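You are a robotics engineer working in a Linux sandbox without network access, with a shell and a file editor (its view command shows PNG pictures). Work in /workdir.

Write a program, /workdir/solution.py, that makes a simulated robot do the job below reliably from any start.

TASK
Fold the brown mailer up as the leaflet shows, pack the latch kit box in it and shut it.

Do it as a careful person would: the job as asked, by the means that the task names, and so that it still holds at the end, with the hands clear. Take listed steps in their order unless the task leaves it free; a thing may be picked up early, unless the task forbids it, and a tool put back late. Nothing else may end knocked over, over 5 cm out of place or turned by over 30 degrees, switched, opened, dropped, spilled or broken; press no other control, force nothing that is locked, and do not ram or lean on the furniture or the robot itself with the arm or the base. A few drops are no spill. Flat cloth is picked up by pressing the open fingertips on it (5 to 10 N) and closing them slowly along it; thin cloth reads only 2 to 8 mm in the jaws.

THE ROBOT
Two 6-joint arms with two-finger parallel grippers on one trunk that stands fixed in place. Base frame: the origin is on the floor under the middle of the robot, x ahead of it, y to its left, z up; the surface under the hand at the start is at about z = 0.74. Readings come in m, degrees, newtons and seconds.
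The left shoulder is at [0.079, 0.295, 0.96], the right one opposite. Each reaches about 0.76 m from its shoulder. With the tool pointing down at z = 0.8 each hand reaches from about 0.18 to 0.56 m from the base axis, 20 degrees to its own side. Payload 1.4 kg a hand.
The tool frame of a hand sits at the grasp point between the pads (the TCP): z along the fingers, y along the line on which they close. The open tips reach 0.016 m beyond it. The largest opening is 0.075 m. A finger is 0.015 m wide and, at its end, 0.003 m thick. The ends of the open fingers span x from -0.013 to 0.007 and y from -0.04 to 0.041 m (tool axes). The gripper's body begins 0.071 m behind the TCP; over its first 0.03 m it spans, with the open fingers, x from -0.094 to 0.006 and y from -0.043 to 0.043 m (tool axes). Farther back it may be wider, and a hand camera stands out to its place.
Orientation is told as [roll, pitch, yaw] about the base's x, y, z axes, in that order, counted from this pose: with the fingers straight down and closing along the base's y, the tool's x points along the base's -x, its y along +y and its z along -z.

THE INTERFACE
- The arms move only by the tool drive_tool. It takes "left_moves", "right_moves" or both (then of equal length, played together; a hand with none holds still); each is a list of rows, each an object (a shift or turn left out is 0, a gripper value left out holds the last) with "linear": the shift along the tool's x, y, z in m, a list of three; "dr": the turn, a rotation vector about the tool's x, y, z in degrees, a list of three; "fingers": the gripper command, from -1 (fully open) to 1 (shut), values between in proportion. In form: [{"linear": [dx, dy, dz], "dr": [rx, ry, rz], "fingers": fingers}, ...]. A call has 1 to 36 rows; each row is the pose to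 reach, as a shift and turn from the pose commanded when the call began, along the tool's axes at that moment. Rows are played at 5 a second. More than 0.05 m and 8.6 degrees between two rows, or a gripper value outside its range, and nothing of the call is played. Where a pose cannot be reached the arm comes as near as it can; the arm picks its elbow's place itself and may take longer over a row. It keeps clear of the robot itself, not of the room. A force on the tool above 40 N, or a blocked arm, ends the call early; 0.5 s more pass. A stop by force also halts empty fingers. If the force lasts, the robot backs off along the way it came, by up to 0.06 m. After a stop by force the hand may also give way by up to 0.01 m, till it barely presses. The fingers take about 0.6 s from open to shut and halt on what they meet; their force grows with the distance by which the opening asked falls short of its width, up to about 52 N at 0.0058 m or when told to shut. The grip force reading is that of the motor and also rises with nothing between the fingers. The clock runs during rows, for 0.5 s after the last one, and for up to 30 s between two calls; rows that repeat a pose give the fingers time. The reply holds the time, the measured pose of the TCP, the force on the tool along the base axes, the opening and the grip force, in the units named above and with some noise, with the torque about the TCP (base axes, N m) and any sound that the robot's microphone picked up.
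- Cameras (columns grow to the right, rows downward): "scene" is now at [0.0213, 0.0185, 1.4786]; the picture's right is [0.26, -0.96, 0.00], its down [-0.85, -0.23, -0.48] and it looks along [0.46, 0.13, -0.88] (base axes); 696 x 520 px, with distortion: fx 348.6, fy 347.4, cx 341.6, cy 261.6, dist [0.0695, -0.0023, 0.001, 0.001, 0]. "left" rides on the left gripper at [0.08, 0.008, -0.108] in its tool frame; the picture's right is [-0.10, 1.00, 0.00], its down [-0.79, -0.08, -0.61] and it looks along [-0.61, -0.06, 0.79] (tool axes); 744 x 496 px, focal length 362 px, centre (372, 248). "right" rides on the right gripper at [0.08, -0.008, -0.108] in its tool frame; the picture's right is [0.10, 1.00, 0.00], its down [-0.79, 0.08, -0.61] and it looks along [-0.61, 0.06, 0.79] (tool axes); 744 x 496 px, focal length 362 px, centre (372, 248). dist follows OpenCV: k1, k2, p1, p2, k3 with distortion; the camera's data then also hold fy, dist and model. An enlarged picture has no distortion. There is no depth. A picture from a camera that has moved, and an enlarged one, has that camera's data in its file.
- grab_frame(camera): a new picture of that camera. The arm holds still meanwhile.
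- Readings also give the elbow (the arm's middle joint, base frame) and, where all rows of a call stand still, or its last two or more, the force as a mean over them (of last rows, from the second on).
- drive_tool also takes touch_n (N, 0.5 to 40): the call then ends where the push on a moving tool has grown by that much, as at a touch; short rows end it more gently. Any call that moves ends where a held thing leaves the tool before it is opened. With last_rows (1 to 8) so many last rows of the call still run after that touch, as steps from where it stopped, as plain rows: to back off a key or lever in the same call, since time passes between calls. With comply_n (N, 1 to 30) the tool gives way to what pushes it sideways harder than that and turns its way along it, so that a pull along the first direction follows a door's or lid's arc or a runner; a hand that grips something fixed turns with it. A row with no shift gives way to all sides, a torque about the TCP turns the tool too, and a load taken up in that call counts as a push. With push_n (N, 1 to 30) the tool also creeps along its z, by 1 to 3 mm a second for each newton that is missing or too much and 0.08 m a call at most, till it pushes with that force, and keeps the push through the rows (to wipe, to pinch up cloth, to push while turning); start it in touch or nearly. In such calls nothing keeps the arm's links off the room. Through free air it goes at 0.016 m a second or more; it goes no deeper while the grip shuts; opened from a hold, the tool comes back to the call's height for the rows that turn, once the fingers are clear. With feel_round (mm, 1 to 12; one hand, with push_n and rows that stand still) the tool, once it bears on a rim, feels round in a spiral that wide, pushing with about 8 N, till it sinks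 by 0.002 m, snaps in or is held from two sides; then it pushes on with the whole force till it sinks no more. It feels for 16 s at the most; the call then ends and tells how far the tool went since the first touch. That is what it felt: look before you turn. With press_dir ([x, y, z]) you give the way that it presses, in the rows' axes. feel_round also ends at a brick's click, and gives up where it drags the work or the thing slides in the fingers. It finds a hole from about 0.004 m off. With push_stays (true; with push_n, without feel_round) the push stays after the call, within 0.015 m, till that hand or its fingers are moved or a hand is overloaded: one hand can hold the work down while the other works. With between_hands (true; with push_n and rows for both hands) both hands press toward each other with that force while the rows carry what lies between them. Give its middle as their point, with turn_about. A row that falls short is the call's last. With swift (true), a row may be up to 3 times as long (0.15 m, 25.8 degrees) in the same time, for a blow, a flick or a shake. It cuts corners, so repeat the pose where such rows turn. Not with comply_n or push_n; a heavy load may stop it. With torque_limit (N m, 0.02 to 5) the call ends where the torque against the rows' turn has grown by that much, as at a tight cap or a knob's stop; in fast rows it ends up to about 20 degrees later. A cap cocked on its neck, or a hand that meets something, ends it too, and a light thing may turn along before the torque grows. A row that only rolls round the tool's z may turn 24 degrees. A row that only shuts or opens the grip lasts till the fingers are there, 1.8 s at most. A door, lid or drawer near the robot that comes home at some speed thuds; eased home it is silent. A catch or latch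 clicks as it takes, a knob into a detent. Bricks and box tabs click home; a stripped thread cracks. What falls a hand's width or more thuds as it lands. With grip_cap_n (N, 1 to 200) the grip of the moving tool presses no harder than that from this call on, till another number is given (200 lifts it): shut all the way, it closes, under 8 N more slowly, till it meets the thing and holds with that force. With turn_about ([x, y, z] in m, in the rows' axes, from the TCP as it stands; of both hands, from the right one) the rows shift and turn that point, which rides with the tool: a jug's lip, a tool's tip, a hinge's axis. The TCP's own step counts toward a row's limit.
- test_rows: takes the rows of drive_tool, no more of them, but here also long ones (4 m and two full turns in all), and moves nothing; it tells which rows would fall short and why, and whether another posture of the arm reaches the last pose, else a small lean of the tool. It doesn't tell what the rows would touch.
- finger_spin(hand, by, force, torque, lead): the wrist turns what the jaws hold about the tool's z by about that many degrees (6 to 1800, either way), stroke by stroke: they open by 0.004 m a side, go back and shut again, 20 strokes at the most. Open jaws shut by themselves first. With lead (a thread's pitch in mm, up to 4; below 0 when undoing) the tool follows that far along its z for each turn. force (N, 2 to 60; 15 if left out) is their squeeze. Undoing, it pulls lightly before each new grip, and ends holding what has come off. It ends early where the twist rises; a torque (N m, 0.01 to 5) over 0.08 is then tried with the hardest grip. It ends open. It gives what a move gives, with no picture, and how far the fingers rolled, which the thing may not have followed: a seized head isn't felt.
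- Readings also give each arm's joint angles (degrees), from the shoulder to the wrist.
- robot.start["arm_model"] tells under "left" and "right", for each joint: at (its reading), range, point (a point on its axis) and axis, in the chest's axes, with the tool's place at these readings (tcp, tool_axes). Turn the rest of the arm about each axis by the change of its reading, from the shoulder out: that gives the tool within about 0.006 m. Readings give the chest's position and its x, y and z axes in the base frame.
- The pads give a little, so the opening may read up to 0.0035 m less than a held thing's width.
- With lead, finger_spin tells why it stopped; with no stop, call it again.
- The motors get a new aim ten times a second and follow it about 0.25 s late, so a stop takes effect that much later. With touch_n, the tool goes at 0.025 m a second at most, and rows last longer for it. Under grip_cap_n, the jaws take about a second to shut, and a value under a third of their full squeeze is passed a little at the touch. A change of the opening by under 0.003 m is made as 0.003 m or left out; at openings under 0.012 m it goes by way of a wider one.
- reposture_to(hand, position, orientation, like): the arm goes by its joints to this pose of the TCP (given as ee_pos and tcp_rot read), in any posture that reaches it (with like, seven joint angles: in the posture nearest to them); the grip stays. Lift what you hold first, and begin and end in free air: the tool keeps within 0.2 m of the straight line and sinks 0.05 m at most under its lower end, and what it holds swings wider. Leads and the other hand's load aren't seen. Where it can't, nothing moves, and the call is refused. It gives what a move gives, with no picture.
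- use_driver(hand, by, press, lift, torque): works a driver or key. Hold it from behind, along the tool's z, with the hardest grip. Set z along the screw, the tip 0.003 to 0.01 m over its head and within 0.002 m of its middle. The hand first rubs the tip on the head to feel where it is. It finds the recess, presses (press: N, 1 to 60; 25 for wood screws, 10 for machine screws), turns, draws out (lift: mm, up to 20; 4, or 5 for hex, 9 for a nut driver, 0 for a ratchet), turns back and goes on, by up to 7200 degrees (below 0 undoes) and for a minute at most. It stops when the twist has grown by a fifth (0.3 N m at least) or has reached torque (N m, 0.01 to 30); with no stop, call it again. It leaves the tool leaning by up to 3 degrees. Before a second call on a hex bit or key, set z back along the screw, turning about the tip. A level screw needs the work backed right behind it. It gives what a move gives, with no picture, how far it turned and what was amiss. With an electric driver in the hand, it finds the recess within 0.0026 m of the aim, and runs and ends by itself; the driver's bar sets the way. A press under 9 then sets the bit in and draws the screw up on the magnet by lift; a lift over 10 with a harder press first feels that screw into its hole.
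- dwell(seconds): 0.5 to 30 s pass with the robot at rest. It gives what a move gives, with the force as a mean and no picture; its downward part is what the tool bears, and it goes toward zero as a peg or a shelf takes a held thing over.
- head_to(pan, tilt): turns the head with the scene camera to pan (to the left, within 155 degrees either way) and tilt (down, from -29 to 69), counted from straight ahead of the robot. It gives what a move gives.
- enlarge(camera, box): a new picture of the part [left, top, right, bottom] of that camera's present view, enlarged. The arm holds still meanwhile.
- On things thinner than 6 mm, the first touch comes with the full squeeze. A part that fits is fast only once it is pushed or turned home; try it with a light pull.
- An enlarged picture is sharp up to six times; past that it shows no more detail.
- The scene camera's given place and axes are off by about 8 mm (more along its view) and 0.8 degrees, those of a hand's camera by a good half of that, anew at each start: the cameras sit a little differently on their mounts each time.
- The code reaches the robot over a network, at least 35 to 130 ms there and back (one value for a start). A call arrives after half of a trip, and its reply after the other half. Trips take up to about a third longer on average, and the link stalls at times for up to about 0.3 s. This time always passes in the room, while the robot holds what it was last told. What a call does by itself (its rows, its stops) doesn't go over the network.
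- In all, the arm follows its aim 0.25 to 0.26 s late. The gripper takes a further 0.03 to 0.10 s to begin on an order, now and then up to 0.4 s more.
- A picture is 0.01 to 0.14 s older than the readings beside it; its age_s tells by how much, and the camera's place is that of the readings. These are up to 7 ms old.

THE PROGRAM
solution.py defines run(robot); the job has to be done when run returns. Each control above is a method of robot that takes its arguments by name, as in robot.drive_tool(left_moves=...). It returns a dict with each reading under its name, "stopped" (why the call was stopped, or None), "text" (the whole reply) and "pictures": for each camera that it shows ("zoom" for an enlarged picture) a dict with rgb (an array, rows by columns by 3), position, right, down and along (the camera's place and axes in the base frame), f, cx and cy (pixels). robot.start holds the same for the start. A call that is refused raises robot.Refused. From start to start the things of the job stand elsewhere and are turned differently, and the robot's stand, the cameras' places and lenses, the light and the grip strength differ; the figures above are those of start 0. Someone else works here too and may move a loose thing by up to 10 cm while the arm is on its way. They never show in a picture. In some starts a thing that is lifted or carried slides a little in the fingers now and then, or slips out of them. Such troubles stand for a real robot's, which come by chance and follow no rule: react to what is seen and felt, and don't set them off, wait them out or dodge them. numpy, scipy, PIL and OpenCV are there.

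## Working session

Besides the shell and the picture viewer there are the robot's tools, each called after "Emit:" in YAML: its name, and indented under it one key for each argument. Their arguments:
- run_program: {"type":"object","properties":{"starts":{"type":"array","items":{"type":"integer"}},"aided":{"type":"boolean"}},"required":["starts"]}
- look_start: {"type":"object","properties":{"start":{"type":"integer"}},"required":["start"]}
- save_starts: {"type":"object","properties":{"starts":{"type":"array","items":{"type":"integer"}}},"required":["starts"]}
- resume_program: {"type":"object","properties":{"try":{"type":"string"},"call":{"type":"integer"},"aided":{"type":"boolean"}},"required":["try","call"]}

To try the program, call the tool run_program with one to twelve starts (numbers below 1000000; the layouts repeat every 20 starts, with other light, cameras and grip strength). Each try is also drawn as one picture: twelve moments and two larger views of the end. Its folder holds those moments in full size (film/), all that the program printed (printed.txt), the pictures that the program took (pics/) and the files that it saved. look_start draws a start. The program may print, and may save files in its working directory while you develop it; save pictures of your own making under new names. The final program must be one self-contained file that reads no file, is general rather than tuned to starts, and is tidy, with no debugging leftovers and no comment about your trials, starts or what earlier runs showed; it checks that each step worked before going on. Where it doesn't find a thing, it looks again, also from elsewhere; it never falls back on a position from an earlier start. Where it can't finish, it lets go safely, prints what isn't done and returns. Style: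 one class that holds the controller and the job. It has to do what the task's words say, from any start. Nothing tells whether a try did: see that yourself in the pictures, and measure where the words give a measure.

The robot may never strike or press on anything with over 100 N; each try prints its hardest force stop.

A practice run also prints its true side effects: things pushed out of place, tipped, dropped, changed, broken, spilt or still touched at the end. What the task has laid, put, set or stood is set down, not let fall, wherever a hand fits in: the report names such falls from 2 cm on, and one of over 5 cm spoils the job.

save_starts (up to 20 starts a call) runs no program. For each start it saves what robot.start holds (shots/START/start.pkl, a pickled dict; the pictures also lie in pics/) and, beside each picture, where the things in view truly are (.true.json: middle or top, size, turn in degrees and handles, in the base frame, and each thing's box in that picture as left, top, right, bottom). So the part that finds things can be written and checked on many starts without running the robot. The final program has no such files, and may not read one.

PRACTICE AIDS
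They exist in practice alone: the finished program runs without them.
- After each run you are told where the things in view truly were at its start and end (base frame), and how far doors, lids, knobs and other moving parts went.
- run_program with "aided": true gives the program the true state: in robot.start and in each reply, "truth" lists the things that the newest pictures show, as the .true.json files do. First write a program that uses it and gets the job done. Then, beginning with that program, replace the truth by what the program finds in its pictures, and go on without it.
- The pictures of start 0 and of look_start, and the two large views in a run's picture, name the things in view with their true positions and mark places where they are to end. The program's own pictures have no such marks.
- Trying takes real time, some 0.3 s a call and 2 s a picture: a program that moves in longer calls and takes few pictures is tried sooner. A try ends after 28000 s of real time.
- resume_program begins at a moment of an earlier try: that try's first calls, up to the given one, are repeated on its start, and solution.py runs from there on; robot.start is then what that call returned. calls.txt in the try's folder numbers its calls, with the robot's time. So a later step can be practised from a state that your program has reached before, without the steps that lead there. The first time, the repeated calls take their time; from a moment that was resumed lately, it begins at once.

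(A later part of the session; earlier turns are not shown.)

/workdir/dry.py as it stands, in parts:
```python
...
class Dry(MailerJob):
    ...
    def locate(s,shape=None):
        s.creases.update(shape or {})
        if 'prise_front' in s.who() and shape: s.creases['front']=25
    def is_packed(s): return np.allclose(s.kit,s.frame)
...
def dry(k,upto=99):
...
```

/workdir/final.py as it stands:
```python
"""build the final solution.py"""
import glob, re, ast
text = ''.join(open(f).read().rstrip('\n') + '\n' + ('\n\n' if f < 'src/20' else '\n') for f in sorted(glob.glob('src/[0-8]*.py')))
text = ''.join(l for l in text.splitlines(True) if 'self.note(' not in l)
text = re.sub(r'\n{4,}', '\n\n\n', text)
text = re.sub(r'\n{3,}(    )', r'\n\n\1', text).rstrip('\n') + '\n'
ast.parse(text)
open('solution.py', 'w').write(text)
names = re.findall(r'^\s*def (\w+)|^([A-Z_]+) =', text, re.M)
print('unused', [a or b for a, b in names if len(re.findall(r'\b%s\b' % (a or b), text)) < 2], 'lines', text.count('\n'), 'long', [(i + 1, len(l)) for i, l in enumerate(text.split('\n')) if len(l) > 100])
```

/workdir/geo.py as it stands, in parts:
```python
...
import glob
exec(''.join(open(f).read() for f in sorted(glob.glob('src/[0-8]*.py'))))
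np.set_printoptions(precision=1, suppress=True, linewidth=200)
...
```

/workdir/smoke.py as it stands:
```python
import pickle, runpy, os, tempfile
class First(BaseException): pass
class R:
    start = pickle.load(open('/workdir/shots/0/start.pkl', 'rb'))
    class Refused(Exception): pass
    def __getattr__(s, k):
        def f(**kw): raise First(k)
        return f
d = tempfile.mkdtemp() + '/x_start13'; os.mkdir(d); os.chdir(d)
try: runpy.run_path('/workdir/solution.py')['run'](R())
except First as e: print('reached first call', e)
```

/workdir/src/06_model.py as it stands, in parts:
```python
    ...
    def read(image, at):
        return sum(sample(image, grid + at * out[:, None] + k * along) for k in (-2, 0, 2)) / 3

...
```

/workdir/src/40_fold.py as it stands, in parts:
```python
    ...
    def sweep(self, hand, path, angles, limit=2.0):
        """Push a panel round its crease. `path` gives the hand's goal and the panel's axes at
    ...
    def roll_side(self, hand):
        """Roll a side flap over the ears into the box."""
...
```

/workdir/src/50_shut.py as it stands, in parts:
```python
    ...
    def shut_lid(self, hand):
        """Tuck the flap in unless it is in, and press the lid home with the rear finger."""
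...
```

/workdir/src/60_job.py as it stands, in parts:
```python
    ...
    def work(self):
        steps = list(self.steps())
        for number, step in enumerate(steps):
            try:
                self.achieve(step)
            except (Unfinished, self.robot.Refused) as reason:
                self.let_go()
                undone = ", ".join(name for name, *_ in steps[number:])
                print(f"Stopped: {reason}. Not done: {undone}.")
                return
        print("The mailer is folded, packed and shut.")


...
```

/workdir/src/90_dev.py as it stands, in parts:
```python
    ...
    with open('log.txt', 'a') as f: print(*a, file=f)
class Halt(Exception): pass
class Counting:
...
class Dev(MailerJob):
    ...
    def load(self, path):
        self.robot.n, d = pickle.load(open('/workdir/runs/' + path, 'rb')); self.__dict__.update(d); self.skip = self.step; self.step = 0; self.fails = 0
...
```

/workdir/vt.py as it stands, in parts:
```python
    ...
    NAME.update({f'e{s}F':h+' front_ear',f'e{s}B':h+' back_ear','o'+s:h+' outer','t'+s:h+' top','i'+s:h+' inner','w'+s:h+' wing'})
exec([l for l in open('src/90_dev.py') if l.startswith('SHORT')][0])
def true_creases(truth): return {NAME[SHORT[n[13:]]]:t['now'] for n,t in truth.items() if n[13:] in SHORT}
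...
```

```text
truly, parts that move: brown mailer left outer wall turns from 90 (shut) to 0 (open) degrees: -0 at the start, -0.3 to 1.7 on the way, 0.1 at the end; brown mailer left wall top turns from 90 (shut) to 0 (open) degrees: 0 at the start, 0 to 0.5 on the way, 0.3 at the end; brown mailer left front ear turns from 90 (shut) to 0 (open) degrees: -0 at the start, -16.3 to 0.1 on the way, -4.4 at the end; brown mailer left inner wall turns from 90 (shut) to 0 (open) degrees: 0 at the start, -0.1 to 0 on the way, 0 at the end; brown mailer left back ear turns from 90 (shut) to 0 (open) degrees: 0 at the start, -5.4 to 0.2 on the way, -1 at the end; brown mailer front wall turns from 90 (shut) to 0 (open) degrees: 0 at the start, 0 to 142.3 on the way, 84.3 at the end; brown mailer back wall turns from 90 (shut) to 0 (open) degrees: -0 at the start, -0.1 to 109.2 on the way, 86.3 at the end; brown mailer left lid wing turns from 90 (shut) to 0 (open) degrees: 0 at the start, 0 to 29 on the way, 4.4 at the end
Traceback (most recent call last):
  File "solution.py", line 1840, in run
    try: experiment(job)
         ~~~~~~~~~~^^^^^
  File "solution.py", line 1846, in experiment
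    j.work()
    ~~~~~~^^
  File "solution.py", line 1734, in work
    self.achieve(step)
    ~~~~~~~~~~~~^^^^^^
  File "solution.py", line 1781, in achieve
    MailerJob.achieve(self, st)
    ~~~~~~~~~~~~~~~~~^^^^^^^^^^
  File "solution.py", line 1670, in achieve
    done = step.action(*step.details)
  File "solution.py", line 1468, in fold_flap
    self.sweep(hand, at, [behind, 15, 45, 75, 100, 120, 135, 144] + [151] * self.high, 1.5)
                                                                    ~~~~~~^~~~~~~~~~~
TypeError: can't multiply sequence by non-int of type 'numpy.bool'

start 53: the program crashed; ended at 381 s after 216 calls; force stops 0; side effects: spares mailer lid is still touched; spares mailer left dust is still touched; picture: runs/091_start53/film.png
truly, at the start (base frame, m): brown mailer middle [0.364, 0.087, 0.741], turned -69.0 degrees; latch kit box middle [0.332, -0.242, 0.754], turned 89.0 degrees; brown mailer inside top [0.368, 0.088, 0.743], turned -69.0 degrees; brown mailer right front ear middle [0.323, -0.054, 0.741], turned to -0.0 degrees (shut 90.0, open 0.0); brown mailer front wall middle [0.28, 0.054, 0.741], turned to 0.0 degrees (shut 90.0, open 0.0); brown mailer right wall top middle [0.422, -0.062, 0.741], turned to 0.0 degrees (shut 90.0, open 0.0); brown mailer right inner wall middle [0.435, -0.094, 0.741], turned to 0.0 degrees (shut 90.0, open 0.0); brown mailer right outer wall middle [0.41, -0.03, 0.741], turned to -0.0 degrees (shut 90.0, open 0.0); brown mailer left front ear middle [0.239, 0.163, 0.741], turned to -0.0 degrees (shut 90.0, open 0.0); brown mailer left outer wall middle [0.319, 0.203, 0.741], turned to -0.0 degrees (shut 90.0, open 0.0); brown mailer left wall top middle [0.306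, 0.236, 0.741], turned to 0.0 degrees (shut 90.0, open 0.0); brown mailer left inner wall middle [0.294, 0.268, 0.741], turned to 0.0 degrees (shut 90.0, open 0.0); brown mailer right back ear middle [0.489, 0.011, 0.741], turned to 0.0 degrees (shut 90.0, open 0.0); brown mailer back wall middle [0.449, 0.12, 0.741], turned to -0.0 degrees (shut 90.0, open 0.0); brown mailer left back ear middle [0.405, 0.227, 0.741], turned to 0.0 degrees (shut 90.0, open 0.0); brown mailer lid middle [0.531, 0.152, 0.741], turned to -0.0 degrees (shut 90.0, open 0.0)
truly, at the end (base frame, m): brown mailer middle [0.383, 0.013, 0.741], turned -90.0 degrees; latch kit box middle [0.543, -0.235, 0.754], turned 59.0 degrees; brown mailer inside top [0.387, 0.013, 0.743], turned -90.0 degrees; brown mailer right back ear middle [0.443, -0.104, 0.772], turned to -1.0 degrees (shut 90.0, open 0.0); brown mailer left lid wing middle [0.447, 0.118, 0.862], turned to 4.3 degrees (shut 90.0, open 0.0); brown mailer lid middle [0.448, 0.013, 0.862], turned to 2.0 degrees (shut 90.0, open 0.0); brown mailer right wall top middle [0.381, -0.147, 0.742], turned to -0.9 degrees (shut 90.0, open 0.0); brown mailer right outer wall middle [0.382, -0.112, 0.742], turned to 0.4 degrees (shut 90.0, open 0.0); brown mailer right inner wall middle [0.381, -0.181, 0.742], turned to 0.9 degrees (shut 90.0, open 0.0); brown mailer right lid wing middle [0.448, -0.093, 0.862], turned to -1.2 degrees (shut 90.0, open 0.0); brown mailer left back ear middle [0.445, 0.129, 0.772], turned to -1.0 degrees (shut 90.0, open 0.0); brown mailer tuck flap middle [0.451, 0.013, 0.947], turned to -0.2 degrees (shut 90.0, open 0.0); brown mailer back wall middle [0.444, 0.013, 0.773], turned to 86.1 degrees (shut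 90.0, open 0.0); brown mailer right front ear middle [0.317, -0.102, 0.771], turned to -5.2 degrees (shut 90.0, open 0.0); brown mailer left outer wall middle [0.384, 0.138, 0.742], turned to 0.1 degrees (shut 90.0, open 0.0); brown mailer left wall top middle [0.384, 0.173, 0.742], turned to 0.1 degrees (shut 90.0, open 0.0)
truly, parts that move: brown mailer right front ear turns from 90 (shut) to 0 (open) degrees: -0 at the start, -16.8 to -0 on the way, -5.2 at the end; brown mailer front wall turns from 90 (shut) to 0 (open) degrees: 0 at the start, 0 to 142.4 on the way, 84.5 at the end; brown mailer right wall top turns from 90 (shut) to 0 (open) degrees: 0 at the start, -0.9 to 3.9 on the way, -0.9 at the end; brown mailer right inner wall turns from 90 (shut) to 0 (open) degrees: 0 at the start, 0 to 1.8 on the way, 0.9 at the end; brown mailer right outer wall turns from 90 (shut) to 0 (open) degrees: -0 at the start, -0 to 4.4 on the way, 0.4 at the end; brown mailer left front ear turns from 90 (shut) to 0 (open) degrees: -0 at the start, -16.8 to -0 on the way, -5.1 at the end; brown mailer left outer wall turns from 90 (shut) to 0 (open) degrees: -0 at the start, -0.4 to 1.7 on the way, 0.1 at the end; brown mailer left wall top turns from 90 (shut) to 0 (open) degrees: 0 at the start, 0 to 0.5 on the way, 0.1 at the end
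Traceback (most recent call last):
  File "solution.py", line 1840, in run
    try: experiment(job)
         ~~~~~~~~~~^^^^^
  File "solution.py", line 1846, in experiment
    j.work()
    ~~~~~~^^
  File "solution.py", line 1734, in work
    self.achieve(step)
    ~~~~~~~~~~~~^^^^^^
  File "solution.py", line 1781, in achieve
    MailerJob.achieve(self, st)
    ~~~~~~~~~~~~~~~~~^^^^^^^^^^
  File "solution.py", line 1670, in achieve
    done = step.action(*step.details)
  File "solution.py", line 1468, in fold_flap
    self.sweep(hand, at, [behind, 15, 45, 75, 100, 120, 135, 144] + [151] * self.high, 1.5)
                                                                    ~~~~~~^~~~~~~~~~~
TypeError: can't multiply sequence by non-int of type 'numpy.bool'
```

```bash
cd /workdir; python3 - <<'E'
def edit(p, *pairs):
    s = open(p).read()
    for a, b in pairs:
        assert s.count(a) == 1, (p, a, s.count(a))
        s = s.replace(a, b)
    open(p, 'w').write(s)
edit('src/40_fold.py', ('''        self.sweep(hand, at, [behind, 15, 45, 75, 100, 120, 135, 144] + [151] * self.high, 1.5)
''', '''        ends = (144, 151) if self.high else (144,)
        self.sweep(hand, at, [behind, 15, 45, 75, 100, 120, 135, *ends], 1.5)
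'''))
edit('src/60_job.py', ('except (Unfinished, self.robot.Refused) as reason:', 'except Exception as reason:'))
edit('src/90_dev.py', ('class Halt(Exception)', 'class Halt(BaseException)'))
edit('dry.py', ("        s.creases.update(shape or {})\n", "        s.creases.update(shape or {}); s.creases={k:np.float64(v) for k,v in s.creases.items()}\n"))
edit('geo.py', ("glob.glob('src/[0-8]*.py')", "glob.glob(__import__('os').environ.get('SRC','src')+'/[0-8]*.py')"))
E
cat > cmp.py <<'E'
"""dump dry-run plans (incl. recovery branches) for comparing two source versions"""
from dry import *
import sys
j=dry(0)
for extra in ({'lid':40.,'tuck':70.},{'lid':20.,'tuck':80.},{'lid':70.,'tuck':103.}):
    j.creases.update({k:np.float64(v) for k,v in extra.items()}); j.shut_lid('right')
j.creases.update({'left outer':np.float64(70),'left top':np.float64(60),'lid':np.float64(0),'left wing':np.float64(0),'right wing':np.float64(0)}); j.roll_side('left'); j.let_go=None
pickle.dump([(w,{h:np.array([np.r_[q,o,f] for q,o,f in p]) for h,p in plans.items()}) for w,_,_,plans,_ in j.trace],open(sys.argv[1],'wb'))
E
export OMP_NUM_THREADS=1; SRC=old/v90/src python3 cmp.py /tmp/a.pkl; python3 cmp.py /tmp/b.pkl; python3 - <<'E'
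import pickle,difflib,numpy as np,hashlib
A,B=[[w+' '+hashlib.md5(b''.join((np.round(p[h],3)+0.).tobytes() for h in sorted(p))).hexdigest()[:6] for w,p in pickle.load(open(f,'rb'))] for f in('/tmp/a.pkl','/tmp/b.pkl')]
print(len(A),len(B)); print([l for l in difflib.unified_diff(A,B,n=0,lineterm='')][:40])
E
grep -n "kit\|hover\|SETB\|gripped\|===" runs/091_start43/log.txt | cut -c1-170 | head -24
```

```text
The mailer is folded, packed and shut.
The mailer is folded, packed and shut.
367 368
['--- ', '+++ ', '@@ -285,0 +286 @@', '+fold_flap/sweep e3018e']
1:=== 0 call 0 t 0 real 0: calibrate the arms
10:=== 1 call 50 t 62 real 99: set the kit box aside
11:kit [ 387.3 -182.9   91.5] ([0.387, -0.187, 0.754], 91.0, 0)
12:hover None ([0.387, -0.187, 0.754], 91.0, 0) [ 0. -0.]
13:[gripped]  | 0 0 y-0.1 | r:236 151 5 F(-0 1 0) o0
14:SETBACK the kit box was missed ['clear_kit', 'take_kit']
17:kit [ 477.3 -217.9   95.5] ([0.477, -0.223, 0.754], 95.0, 0)
18:hover None ([0.477, -0.223, 0.754], 95.0, 0) [ 0. -0.]
19:[gripped]  | 1 -0 y-0.2 | r:204 242 6 F(1 -1 2) o50
21:kit [ 547.7 -229.    59.4] ([0.546, -0.235, 0.754], 59.0, 0)
22:=== 2 call 83 t 112 real 174: square the blank up
43:=== 3 call 167 t 239 real 395: raise the front wall
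74:=== 4 call 240 t 388 real 683: raise the back wall
91:=== 5 call 277 t 484 real 875: fold the right back ear in
```

```bash
cd /workdir; python3 final.py; OMP_NUM_THREADS=1 python3 smoke.py; sed -n '/# ---- The job/,$p' solution.py | head -34; sed -n '/def work/,$p' solution.py
```

```text
unused ['__init__', 'run'] lines 1712 long []
reached first call drive_tool
    # ---- The job ----

    def achieve(self, step):
        """Repeat a step's action till its creases stay bent and its clicks were heard. An action
        that bends no crease tells by itself when it is done."""
        self.clicks = 0
        for _ in range(TRIES):
            try:
                done = step.action(*step.details)
                if step.shape:
                    self.locate(step.shape)
            except Setback as setback:
                print(f"An attempt to {step.name} was cut short: {setback}")
                done = False
                self.let_go()
                self.search(step.shape)
            if step.shape:
                done = (all(self.creases[name] > step.least for name in step.shape)
                        and self.clicks >= step.clicks)
            if done:
                return
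        raise Unfinished(f"{TRIES} attempts to {step.name} failed")

    def survey(self):
        """Find the blank and calibrate both arms on it. Tells whether it lay still meanwhile."""
        self.park(*HANDS)
        self.find_blank()
        for hand in HANDS:
            self.calibrate(hand)
        before = self.frame
        self.locate()
        after = self.frame
        # What both arms seem to be off by is the scene camera's doing.
        shift = np.mean([arm.error[6:8] for arm in self.arms.values()], 0)
    def work(self):
        steps = list(self.steps())
        for number, step in enumerate(steps):
            try:
                self.achieve(step)
            except Exception as reason:
                self.let_go()
                undone = ", ".join(name for name, *_ in steps[number:])
                print(f"Stopped: {reason}. Not done: {undone}.")
                return
        print("The mailer is folded, packed and shut.")


def run(robot):
    MailerJob(robot).work()
```

Emit:
run_program:
  starts: [47,48,49,50,51,52,54,55,56,57,58,59]

```text
start 47: the program ran to its end; ended at 936 s after 469 calls; force stops 0; side effects: none; picture: runs/092_start47/film.png
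truly, at the start (base frame, m): brown mailer middle [0.33, 0.276, 0.741], turned -106.0 degrees; latch kit box middle [0.466, -0.005, 0.754], turned -45.0 degrees; brown mailer inside top [0.334, 0.275, 0.743], turned -106.0 degrees; brown mailer left front ear middle [0.276, 0.412, 0.741], turned to -0.0 degrees (shut 90.0, open 0.0); brown mailer front wall middle [0.243, 0.301, 0.741], turned to 0.0 degrees (shut 90.0, open 0.0); brown mailer left outer wall middle [0.364, 0.396, 0.741], turned to -0.0 degrees (shut 90.0, open 0.0); brown mailer left wall top middle [0.373, 0.43, 0.741], turned to 0.0 degrees (shut 90.0, open 0.0); brown mailer left inner wall middle [0.383, 0.463, 0.741], turned to 0.0 degrees (shut 90.0, open 0.0); brown mailer right front ear middle [0.212, 0.189, 0.741], turned to -0.0 degrees (shut 90.0, open 0.0); brown mailer left back ear middle [0.447, 0.364, 0.741], turned to 0.0 degrees (shut 90.0, open 0.0); brown mailer back wall middle [0.417, 0.251, 0.741], turned to -0.0 degrees (shut 90.0, open 0.0); brown mailer right outer wall middle [0.296, 0.156, 0.741], turned to -0.0 degrees (shut 90.0, open 0.0); brown mailer right wall top middle [0.286, 0.122, 0.741], turned to 0.0 degrees (shut 90.0, open 0.0); brown mailer right back ear middle [0.384, 0.14, 0.741], turned to 0.0 degrees (shut 90.0, open 0.0); brown mailer left lid wing middle [0.532, 0.329, 0.741], turned to 0.0 degrees (shut 90.0, open 0.0); brown mailer lid middle [0.503, 0.227, 0.741], turned to -0.0 degrees (shut 90.0, open 0.0)
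truly, at the end (base frame, m): brown mailer middle [0.394, 0.002, 0.741], turned -92.0 degrees; latch kit box middle [0.396, 0.005, 0.757], turned -93.0 degrees; brown mailer inside top [0.398, 0.002, 0.743], turned -92.0 degrees; ice chest middle [0.467, -0.68, 0.828], turned -90.0 degrees; brown mailer left wall top middle [0.397, 0.092, 0.805], turned to 89.4 degrees (shut 90.0, open 0.0); brown mailer left front ear middle [0.364, 0.093, 0.772], turned to 89.5 degrees (shut 90.0, open 0.0); brown mailer right wall top middle [0.391, -0.089, 0.805], turned to 89.5 degrees (shut 90.0, open 0.0); brown mailer right front ear middle [0.358, -0.087, 0.772], turned to 89.5 degrees (shut 90.0, open 0.0); brown mailer left outer wall middle [0.397, 0.095, 0.773], turned to 89.6 degrees (shut 90.0, open 0.0); brown mailer left inner wall middle [0.397, 0.088, 0.774], turned to 89.9 degrees (shut 90.0, open 0.0); brown mailer right outer wall middle [0.391, -0.092, 0.773], turned to 89.6 degrees (shut 90.0, open 0.0); brown mailer left lid wing middle [0.397, 0.084, 0.779], turned to 89.1 degrees (shut 90.0, open 0.0); brown mailer right inner wall middle [0.391, -0.085, 0.774], turned to 89.8 degrees (shut 90.0, open 0.0); brown mailer right lid wing middle [0.392, -0.081, 0.779], turned to 89.3 degrees (shut 90.0, open 0.0); brown mailer left back ear middle [0.429, 0.091, 0.771], turned to 89.5 degrees (shut 90.0, open 0.0); brown mailer right back ear middle [0.423, -0.089, 0.771], turned to 89.5 degrees (shut 90.0, open 0.0)
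truly, parts that move: brown mailer left front ear turns from 90 (shut) to 0 (open) degrees: -0 at the start, -15.3 to 147.7 on the way, 89.5 at the end; brown mailer front wall turns from 90 (shut) to 0 (open) degrees: 0 at the start, 0 to 142.2 on the way, 89.2 at the end; brown mailer left outer wall turns from 90 (shut) to 0 (open) degrees: -0 at the start, -0.4 to 90.8 on the way, 89.6 at the end; brown mailer left wall top turns from 90 (shut) to 0 (open) degrees: 0 at the start, 0 to 91.2 on the way, 89.4 at the end; brown mailer left inner wall turns from 90 (shut) to 0 (open) degrees: 0 at the start, -0.1 to 109.6 on the way, 89.9 at the end; brown mailer right front ear turns from 90 (shut) to 0 (open) degrees: -0 at the start, -15.3 to 144.6 on the way, 89.5 at the end; brown mailer left back ear turns from 90 (shut) to 0 (open) degrees: 0 at the start, -5.2 to 140.2 on the way, 89.5 at the end; brown mailer back wall turns from 90 (shut) to 0 (open) degrees: -0 at the start, -0.2 to 118.5 on the way, 91.2 at the end
The mailer is folded, packed and shut.

start 48: the program ran to its end; ended at 966 s after 480 calls; force stops 0; side effects: none; picture: runs/092_start48/film.png
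truly, at the start (base frame, m): brown mailer middle [0.363, 0.203, 0.741], turned -103.0 degrees; latch kit box middle [0.403, -0.169, 0.754], turned -32.0 degrees; brown mailer inside top [0.367, 0.202, 0.743], turned -103.0 degrees; brown mailer right inner wall middle [0.32, 0.013, 0.741], turned to 0.0 degrees (shut 90.0, open 0.0); brown mailer right wall top middle [0.328, 0.047, 0.741], turned to 0.0 degrees (shut 90.0, open 0.0); brown mailer front wall middle [0.275, 0.222, 0.741], turned to 0.0 degrees (shut 90.0, open 0.0); brown mailer right outer wall middle [0.336, 0.081, 0.741], turned to -0.0 degrees (shut 90.0, open 0.0); brown mailer left front ear middle [0.301, 0.336, 0.741], turned to -0.0 degrees (shut 90.0, open 0.0); brown mailer right front ear middle [0.25, 0.109, 0.741], turned to -0.0 degrees (shut 90.0, open 0.0); brown mailer left outer wall middle [0.39, 0.325, 0.741], turned to -0.0 degrees (shut 90.0, open 0.0); brown mailer left wall top middle [0.398, 0.359, 0.741], turned to 0.0 degrees (shut 90.0, open 0.0); brown mailer right back ear middle [0.424, 0.07, 0.741], turned to 0.0 degrees (shut 90.0, open 0.0); brown mailer left inner wall middle [0.406, 0.392, 0.741], turned to 0.0 degrees (shut 90.0, open 0.0); brown mailer back wall middle [0.451, 0.183, 0.741], turned to -0.0 degrees (shut 90.0, open 0.0); brown mailer left back ear middle [0.476, 0.296, 0.741], turned to 0.0 degrees (shut 90.0, open 0.0); brown mailer right lid wing middle [0.516, 0.06, 0.741], turned to 0.0 degrees (shut 90.0, open 0.0)
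truly, at the end (base frame, m): brown mailer middle [0.432, -0.013, 0.741], turned -92.0 degrees; brown mailer inside top [0.436, -0.013, 0.743], turned -92.0 degrees; brown mailer right wall top middle [0.429, -0.103, 0.805], turned to 89.7 degrees (shut 90.0, open 0.0); brown mailer right front ear middle [0.396, -0.102, 0.772], turned to 89.5 degrees (shut 90.0, open 0.0); ice chest middle [0.467, -0.78, 0.828], turned -90.0 degrees; brown mailer left wall top middle [0.436, 0.077, 0.805], turned to 90.2 degrees (shut 90.0, open 0.0); brown mailer left front ear middle [0.403, 0.079, 0.772], turned to 89.5 degrees (shut 90.0, open 0.0); brown mailer right outer wall middle [0.429, -0.106, 0.773], turned to 89.6 degrees (shut 90.0, open 0.0); brown mailer right inner wall middle [0.429, -0.099, 0.774], turned to 89.7 degrees (shut 90.0, open 0.0); brown mailer left outer wall middle [0.436, 0.081, 0.773], turned to 89.6 degrees (shut 90.0, open 0.0); brown mailer right lid wing middle [0.43, -0.095, 0.779], turned to 89.3 degrees (shut 90.0, open 0.0); brown mailer left inner wall middle [0.436, 0.074, 0.773], turned to 89.1 degrees (shut 90.0, open 0.0); brown mailer left lid wing middle [0.436, 0.07, 0.779], turned to 89.1 degrees (shut 90.0, open 0.0); brown mailer right back ear middle [0.461, -0.104, 0.771], turned to 89.5 degrees (shut 90.0, open 0.0)
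truly, parts that move: brown mailer right inner wall turns from 90 (shut) to 0 (open) degrees: 0 at the start, 0 to 110.2 on the way, 89.7 at the end; brown mailer right wall top turns from 90 (shut) to 0 (open) degrees: 0 at the start, -0.8 to 98.2 on the way, 89.7 at the end; brown mailer front wall turns from 90 (shut) to 0 (open) degrees: 0 at the start, 0 to 142 on the way, 89.4 at the end; brown mailer right outer wall turns from 90 (shut) to 0 (open) degrees: -0 at the start, -0.2 to 90.4 on the way, 89.6 at the end; brown mailer left front ear turns from 90 (shut) to 0 (open) degrees: -0 at the start, -14.7 to 146.4 on the way, 89.5 at the end; brown mailer right front ear turns from 90 (shut) to 0 (open) degrees: -0 at the start, -14.7 to 144 on the way, 89.5 at the end; brown mailer left outer wall turns from 90 (shut) to 0 (open) degrees: -0 at the start, -0.5 to 90.8 on the way, 89.6 at the end; brown mailer left wall top turns from 90 (shut) to 0 (open) degrees: 0 at the start, 0 to 96.8 on the way, 90.2 at the end
The mailer is folded, packed and shut.

start 49: the program ran to its end; ended at 925 s after 461 calls; force stops 0; side effects: none; picture: runs/092_start49/film.png
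truly, at the start (base frame, m): brown mailer middle [0.45, 0.2, 0.741], turned -90.0 degrees; latch kit box middle [0.556, -0.176, 0.754], turned -65.0 degrees; brown mailer inside top [0.454, 0.2, 0.743], turned -90.0 degrees; brown mailer left front ear middle [0.361, 0.317, 0.741], turned to -0.0 degrees (shut 90.0, open 0.0); brown mailer left inner wall middle [0.451, 0.394, 0.741], turned to 0.0 degrees (shut 90.0, open 0.0); brown mailer left wall top middle [0.451, 0.36, 0.741], turned to 0.0 degrees (shut 90.0, open 0.0); brown mailer left outer wall middle [0.45, 0.325, 0.741], turned to -0.0 degrees (shut 90.0, open 0.0); brown mailer front wall middle [0.359, 0.2, 0.741], turned to 0.0 degrees (shut 90.0, open 0.0)
truly, at the end (base frame, m): brown mailer middle [0.419, -0.001, 0.741], turned -91.0 degrees; brown mailer inside top [0.423, -0.001, 0.743], turned -91.0 degrees; brown mailer right wall top middle [0.418, -0.091, 0.805], turned to 89.2 degrees (shut 90.0, open 0.0); brown mailer left wall top middle [0.419, 0.09, 0.805], turned to 89.1 degrees (shut 90.0, open 0.0); brown mailer right front ear middle [0.385, -0.09, 0.772], turned to 89.5 degrees (shut 90.0, open 0.0); brown mailer left front ear middle [0.386, 0.09, 0.772], turned to 89.5 degrees (shut 90.0, open 0.0); brown mailer right outer wall middle [0.418, -0.094, 0.773], turned to 89.6 degrees (shut 90.0, open 0.0); brown mailer left outer wall middle [0.42, 0.093, 0.773], turned to 89.6 degrees (shut 90.0, open 0.0); brown mailer right inner wall middle [0.418, -0.087, 0.774], turned to 90.1 degrees (shut 90.0, open 0.0); brown mailer left inner wall middle [0.419, 0.086, 0.774], turned to 90.2 degrees (shut 90.0, open 0.0); brown mailer right lid wing middle [0.419, -0.083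, 0.779], turned to 89.1 degrees (shut 90.0, open 0.0); brown mailer left lid wing middle [0.42, 0.079, 0.779], turned to 94.7 degrees (shut 90.0, open 0.0)
truly, parts that move: brown mailer left front ear turns from 90 (shut) to 0 (open) degrees: -0 at the start, -14.9 to 146.2 on the way, 89.5 at the end; brown mailer left inner wall turns from 90 (shut) to 0 (open) degrees: 0 at the start, -0.1 to 110.4 on the way, 90.2 at the end; brown mailer left wall top turns from 90 (shut) to 0 (open) degrees: 0 at the start, 0 to 94 on the way, 89.1 at the end; brown mailer left outer wall turns from 90 (shut) to 0 (open) degrees: -0 at the start, -0.3 to 90.7 on the way, 89.6 at the end; brown mailer front wall turns from 90 (shut) to 0 (open) degrees: 0 at the start, 0 to 142 on the way, 89.4 at the end; brown mailer left back ear turns from 90 (shut) to 0 (open) degrees: 0 at the start, -5.9 to 142.1 on the way, 89.5 at the end; brown mailer right front ear turns from 90 (shut) to 0 (open) degrees: -0 at the start, -14.9 to 144.6 on the way, 89.5 at the end; brown mailer back wall turns from 90 (shut) to 0 (open) degrees: -0 at the start, -0.2 to 110.3 on the way, 90.8 at the end
The mailer is folded, packed and shut.

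start 50: the program ran to its end; ended at 920 s after 464 calls; force stops 0; side effects: none; picture: runs/092_start50/film.png
truly, at the start (base frame, m): brown mailer middle [0.302, 0.144, 0.741], turned -108.0 degrees; latch kit box middle [0.464, -0.164, 0.754], turned -104.0 degrees; brown mailer inside top [0.306, 0.143, 0.743], turned -108.0 degrees; brown mailer left outer wall middle [0.341, 0.263, 0.741], turned to -0.0 degrees (shut 90.0, open 0.0); brown mailer left back ear middle [0.423, 0.227, 0.741], turned to 0.0 degrees (shut 90.0, open 0.0); brown mailer back wall middle [0.389, 0.116, 0.741], turned to -0.0 degrees (shut 90.0, open 0.0); brown mailer left wall top middle [0.351, 0.296, 0.741], turned to 0.0 degrees (shut 90.0, open 0.0); brown mailer left front ear middle [0.253, 0.282, 0.741], turned to -0.0 degrees (shut 90.0, open 0.0); brown mailer front wall middle [0.217, 0.171, 0.741], turned to 0.0 degrees (shut 90.0, open 0.0); brown mailer left inner wall middle [0.362, 0.329, 0.741], turned to 0.0 degrees (shut 90.0, open 0.0); brown mailer left lid wing middle [0.506, 0.189, 0.741], turned to 0.0 degrees (shut 90.0, open 0.0); brown mailer lid middle [0.473, 0.089, 0.741], turned to -0.0 degrees (shut 90.0, open 0.0); brown mailer right outer wall middle [0.264, 0.025, 0.741], turned to -0.0 degrees (shut 90.0, open 0.0); brown mailer right back ear middle [0.352, 0.006, 0.741], turned to 0.0 degrees (shut 90.0, open 0.0); brown mailer right front ear middle [0.182, 0.061, 0.741], turned to -0.0 degrees (shut 90.0, open 0.0); brown mailer right wall top middle [0.253, -0.008, 0.741], turned to 0.0 degrees (shut 90.0, open 0.0)
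truly, at the end (base frame, m): brown mailer middle [0.406, 0.003, 0.741], turned -92.0 degrees; brown mailer inside top [0.41, 0.003, 0.743], turned -92.0 degrees; brown mailer left wall top middle [0.408, 0.093, 0.805], turned to 88.5 degrees (shut 90.0, open 0.0); brown mailer right wall top middle [0.403, -0.087, 0.805], turned to 89.9 degrees (shut 90.0, open 0.0); brown mailer left front ear middle [0.375, 0.094, 0.772], turned to 89.5 degrees (shut 90.0, open 0.0); brown mailer right front ear middle [0.37, -0.086, 0.772], turned to 89.5 degrees (shut 90.0, open 0.0); brown mailer left outer wall middle [0.409, 0.097, 0.773], turned to 89.6 degrees (shut 90.0, open 0.0); brown mailer right outer wall middle [0.403, -0.09, 0.773], turned to 89.6 degrees (shut 90.0, open 0.0); brown mailer left inner wall middle [0.408, 0.089, 0.774], turned to 90.9 degrees (shut 90.0, open 0.0); brown mailer right inner wall middle [0.403, -0.083, 0.774], turned to 89.4 degrees (shut 90.0, open 0.0); brown mailer right lid wing middle [0.404, -0.079, 0.779], turned to 89.0 degrees (shut 90.0, open 0.0); brown mailer left lid wing middle [0.409, 0.083, 0.779], turned to 94.9 degrees (shut 90.0, open 0.0); brown mailer right back ear middle [0.435, -0.088, 0.771], turned to 89.5 degrees (shut 90.0, open 0.0); brown mailer left back ear middle [0.441, 0.092, 0.771], turned to 89.5 degrees (shut 90.0, open 0.0)
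truly, parts that move: brown mailer left outer wall turns from 90 (shut) to 0 (open) degrees: -0 at the start, -0.2 to 90.9 on the way, 89.6 at the end; brown mailer left back ear turns from 90 (shut) to 0 (open) degrees: 0 at the start, -4.8 to 144.2 on the way, 89.5 at the end; brown mailer back wall turns from 90 (shut) to 0 (open) degrees: -0 at the start, -0.2 to 109.1 on the way, 90.8 at the end; brown mailer left wall top turns from 90 (shut) to 0 (open) degrees: 0 at the start, 0 to 89.3 on the way, 88.5 at the end; brown mailer left front ear turns from 90 (shut) to 0 (open) degrees: -0 at the start, -12.8 to 145.4 on the way, 89.5 at the end; brown mailer front wall turns from 90 (shut) to 0 (open) degrees: 0 at the start, 0 to 141 on the way, 89.4 at the end; brown mailer left inner wall turns from 90 (shut) to 0 (open) degrees: 0 at the start, 0 to 106.2 on the way, 90.9 at the end; brown mailer left lid wing turns from 90 (shut) to 0 (open) degrees: 0 at the start, 0 to 158.8 on the way, 94.9 at the end
The mailer is folded, packed and shut.

start 51: the program ran to its end; ended at 927 s after 470 calls; force stops 1, the hardest at 40 N; side effects: none; picture: runs/092_start51/film.png
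truly, at the start (base frame, m): brown mailer middle [0.313, 0.13, 0.741], turned -78.0 degrees; latch kit box middle [0.434, -0.168, 0.754], turned 79.0 degrees; brown mailer inside top [0.317, 0.131, 0.743], turned -78.0 degrees; brown mailer right front ear middle [0.25, -0.002, 0.741], turned to -0.0 degrees (shut 90.0, open 0.0); brown mailer back wall middle [0.402, 0.149, 0.741], turned to -0.0 degrees (shut 90.0, open 0.0); brown mailer right wall top middle [0.346, -0.027, 0.741], turned to 0.0 degrees (shut 90.0, open 0.0); brown mailer left back ear middle [0.376, 0.262, 0.741], turned to 0.0 degrees (shut 90.0, open 0.0); brown mailer right inner wall middle [0.353, -0.06, 0.741], turned to 0.0 degrees (shut 90.0, open 0.0); brown mailer right outer wall middle [0.339, 0.008, 0.741], turned to -0.0 degrees (shut 90.0, open 0.0); brown mailer left outer wall middle [0.287, 0.252, 0.741], turned to -0.0 degrees (shut 90.0, open 0.0); brown mailer left wall top middle [0.28, 0.286, 0.741], turned to 0.0 degrees (shut 90.0, open 0.0); brown mailer left lid wing middle [0.467, 0.27, 0.741], turned to 0.0 degrees (shut 90.0, open 0.0); brown mailer lid middle [0.488, 0.167, 0.741], turned to -0.0 degrees (shut 90.0, open 0.0); brown mailer front wall middle [0.225, 0.111, 0.741], turned to 0.0 degrees (shut 90.0, open 0.0); brown mailer left inner wall middle [0.273, 0.32, 0.741], turned to 0.0 degrees (shut 90.0, open 0.0); brown mailer left front ear middle [0.202, 0.225, 0.741], turned to -0.0 degrees (shut 90.0, open 0.0)
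truly, at the end (base frame, m): brown mailer middle [0.414, -0.007, 0.741], turned -91.0 degrees; brown mailer inside top [0.418, -0.007, 0.743], turned -91.0 degrees; brown mailer right wall top middle [0.413, -0.097, 0.805], turned to 90.3 degrees (shut 90.0, open 0.0); brown mailer right front ear middle [0.38, -0.096, 0.772], turned to 89.5 degrees (shut 90.0, open 0.0); brown mailer right outer wall middle [0.413, -0.1, 0.773], turned to 89.6 degrees (shut 90.0, open 0.0); brown mailer left wall top middle [0.415, 0.084, 0.805], turned to 89.0 degrees (shut 90.0, open 0.0); brown mailer left front ear middle [0.382, 0.084, 0.772], turned to 89.5 degrees (shut 90.0, open 0.0); ice chest middle [0.467, -0.78, 0.828], turned -90.0 degrees; brown mailer right inner wall middle [0.413, -0.093, 0.773], turned to 89.1 degrees (shut 90.0, open 0.0); brown mailer right lid wing middle [0.413, -0.089, 0.779], turned to 89.1 degrees (shut 90.0, open 0.0); brown mailer left outer wall middle [0.415, 0.087, 0.773], turned to 89.6 degrees (shut 90.0, open 0.0); brown mailer right back ear middle [0.445, -0.097, 0.771], turned to 89.5 degrees (shut 90.0, open 0.0); brown mailer left inner wall middle [0.415, 0.08, 0.774], turned to 90.3 degrees (shut 90.0, open 0.0); brown mailer left lid wing middle [0.415, 0.076, 0.779], turned to 89.2 degrees (shut 90.0, open 0.0)
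truly, parts that move: brown mailer right front ear turns from 90 (shut) to 0 (open) degrees: -0 at the start, -14.8 to 140 on the way, 89.5 at the end; brown mailer back wall turns from 90 (shut) to 0 (open) degrees: -0 at the start, -0.1 to 109.5 on the way, 91.2 at the end; brown mailer right wall top turns from 90 (shut) to 0 (open) degrees: 0 at the start, -1 to 98.8 on the way, 90.3 at the end; brown mailer left back ear turns from 90 (shut) to 0 (open) degrees: 0 at the start, -5.4 to 140.5 on the way, 89.5 at the end; brown mailer right inner wall turns from 90 (shut) to 0 (open) degrees: 0 at the start, -0.1 to 101.8 on the way, 89.1 at the end; brown mailer right outer wall turns from 90 (shut) to 0 (open) degrees: -0 at the start, -0.1 to 90.4 on the way, 89.6 at the end; brown mailer left outer wall turns from 90 (shut) to 0 (open) degrees: -0 at the start, -0.3 to 90.7 on the way, 89.6 at the end; brown mailer left wall top turns from 90 (shut) to 0 (open) degrees: 0 at the start, 0 to 94.7 on the way, 89 at the end
An attempt to raise the front wall was cut short: stopped in row 8 (right hand): the force on the tool passed its limit at 40 N (the readings are from after the stop); the commanded pose is now the measured one
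The mailer is folded, packed and shut.

start 52: the program ran to its end; ended at 957 s after 490 calls; force stops 0; side effects: none; picture: runs/092_start52/film.png
truly, at the start (base frame, m): brown mailer middle [0.387, 0.031, 0.741], turned -98.0 degrees; latch kit box middle [0.384, -0.291, 0.754], turned -95.0 degrees; brown mailer inside top [0.391, 0.03, 0.743], turned -98.0 degrees; brown mailer right inner wall middle [0.358, -0.161, 0.741], turned to 0.0 degrees (shut 90.0, open 0.0); brown mailer right wall top middle [0.363, -0.127, 0.741], turned to 0.0 degrees (shut 90.0, open 0.0); brown mailer front wall middle [0.298, 0.044, 0.741], turned to 0.0 degrees (shut 90.0, open 0.0); brown mailer right outer wall middle [0.369, -0.093, 0.741], turned to -0.0 degrees (shut 90.0, open 0.0); brown mailer left front ear middle [0.316, 0.159, 0.741], turned to -0.0 degrees (shut 90.0, open 0.0); brown mailer right front ear middle [0.282, -0.071, 0.741], turned to -0.0 degrees (shut 90.0, open 0.0); brown mailer right back ear middle [0.458, -0.097, 0.741], turned to 0.0 degrees (shut 90.0, open 0.0); brown mailer left outer wall middle [0.405, 0.154, 0.741], turned to -0.0 degrees (shut 90.0, open 0.0); brown mailer left wall top middle [0.411, 0.189, 0.741], turned to 0.0 degrees (shut 90.0, open 0.0); brown mailer back wall middle [0.477, 0.017, 0.741], turned to -0.0 degrees (shut 90.0, open 0.0); brown mailer left inner wall middle [0.416, 0.223, 0.741], turned to 0.0 degrees (shut 90.0, open 0.0); brown mailer right lid wing middle [0.55, -0.1, 0.741], turned to 0.0 degrees (shut 90.0, open 0.0); brown mailer left back ear middle [0.492, 0.132, 0.741], turned to 0.0 degrees (shut 90.0, open 0.0)
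truly, at the end (base frame, m): brown mailer middle [0.424, -0.002, 0.741], turned -92.0 degrees; brown mailer inside top [0.428, -0.002, 0.743], turned -92.0 degrees; brown mailer left wall top middle [0.427, 0.088, 0.805], turned to 89.1 degrees (shut 90.0, open 0.0); brown mailer right wall top middle [0.421, -0.092, 0.805], turned to 89.2 degrees (shut 90.0, open 0.0); brown mailer left front ear middle [0.394, 0.089, 0.772], turned to 89.5 degrees (shut 90.0, open 0.0); brown mailer right front ear middle [0.388, -0.091, 0.772], turned to 89.5 degrees (shut 90.0, open 0.0); brown mailer left outer wall middle [0.427, 0.091, 0.773], turned to 89.6 degrees (shut 90.0, open 0.0); brown mailer right outer wall middle [0.421, -0.096, 0.773], turned to 89.6 degrees (shut 90.0, open 0.0); brown mailer left inner wall middle [0.427, 0.084, 0.774], turned to 90.2 degrees (shut 90.0, open 0.0); brown mailer right inner wall middle [0.421, -0.089, 0.774], turned to 90.1 degrees (shut 90.0, open 0.0); brown mailer left lid wing middle [0.428, 0.08, 0.779], turned to 89.1 degrees (shut 90.0, open 0.0); brown mailer right lid wing middle [0.422, -0.085, 0.779], turned to 89.1 degrees (shut 90.0, open 0.0)
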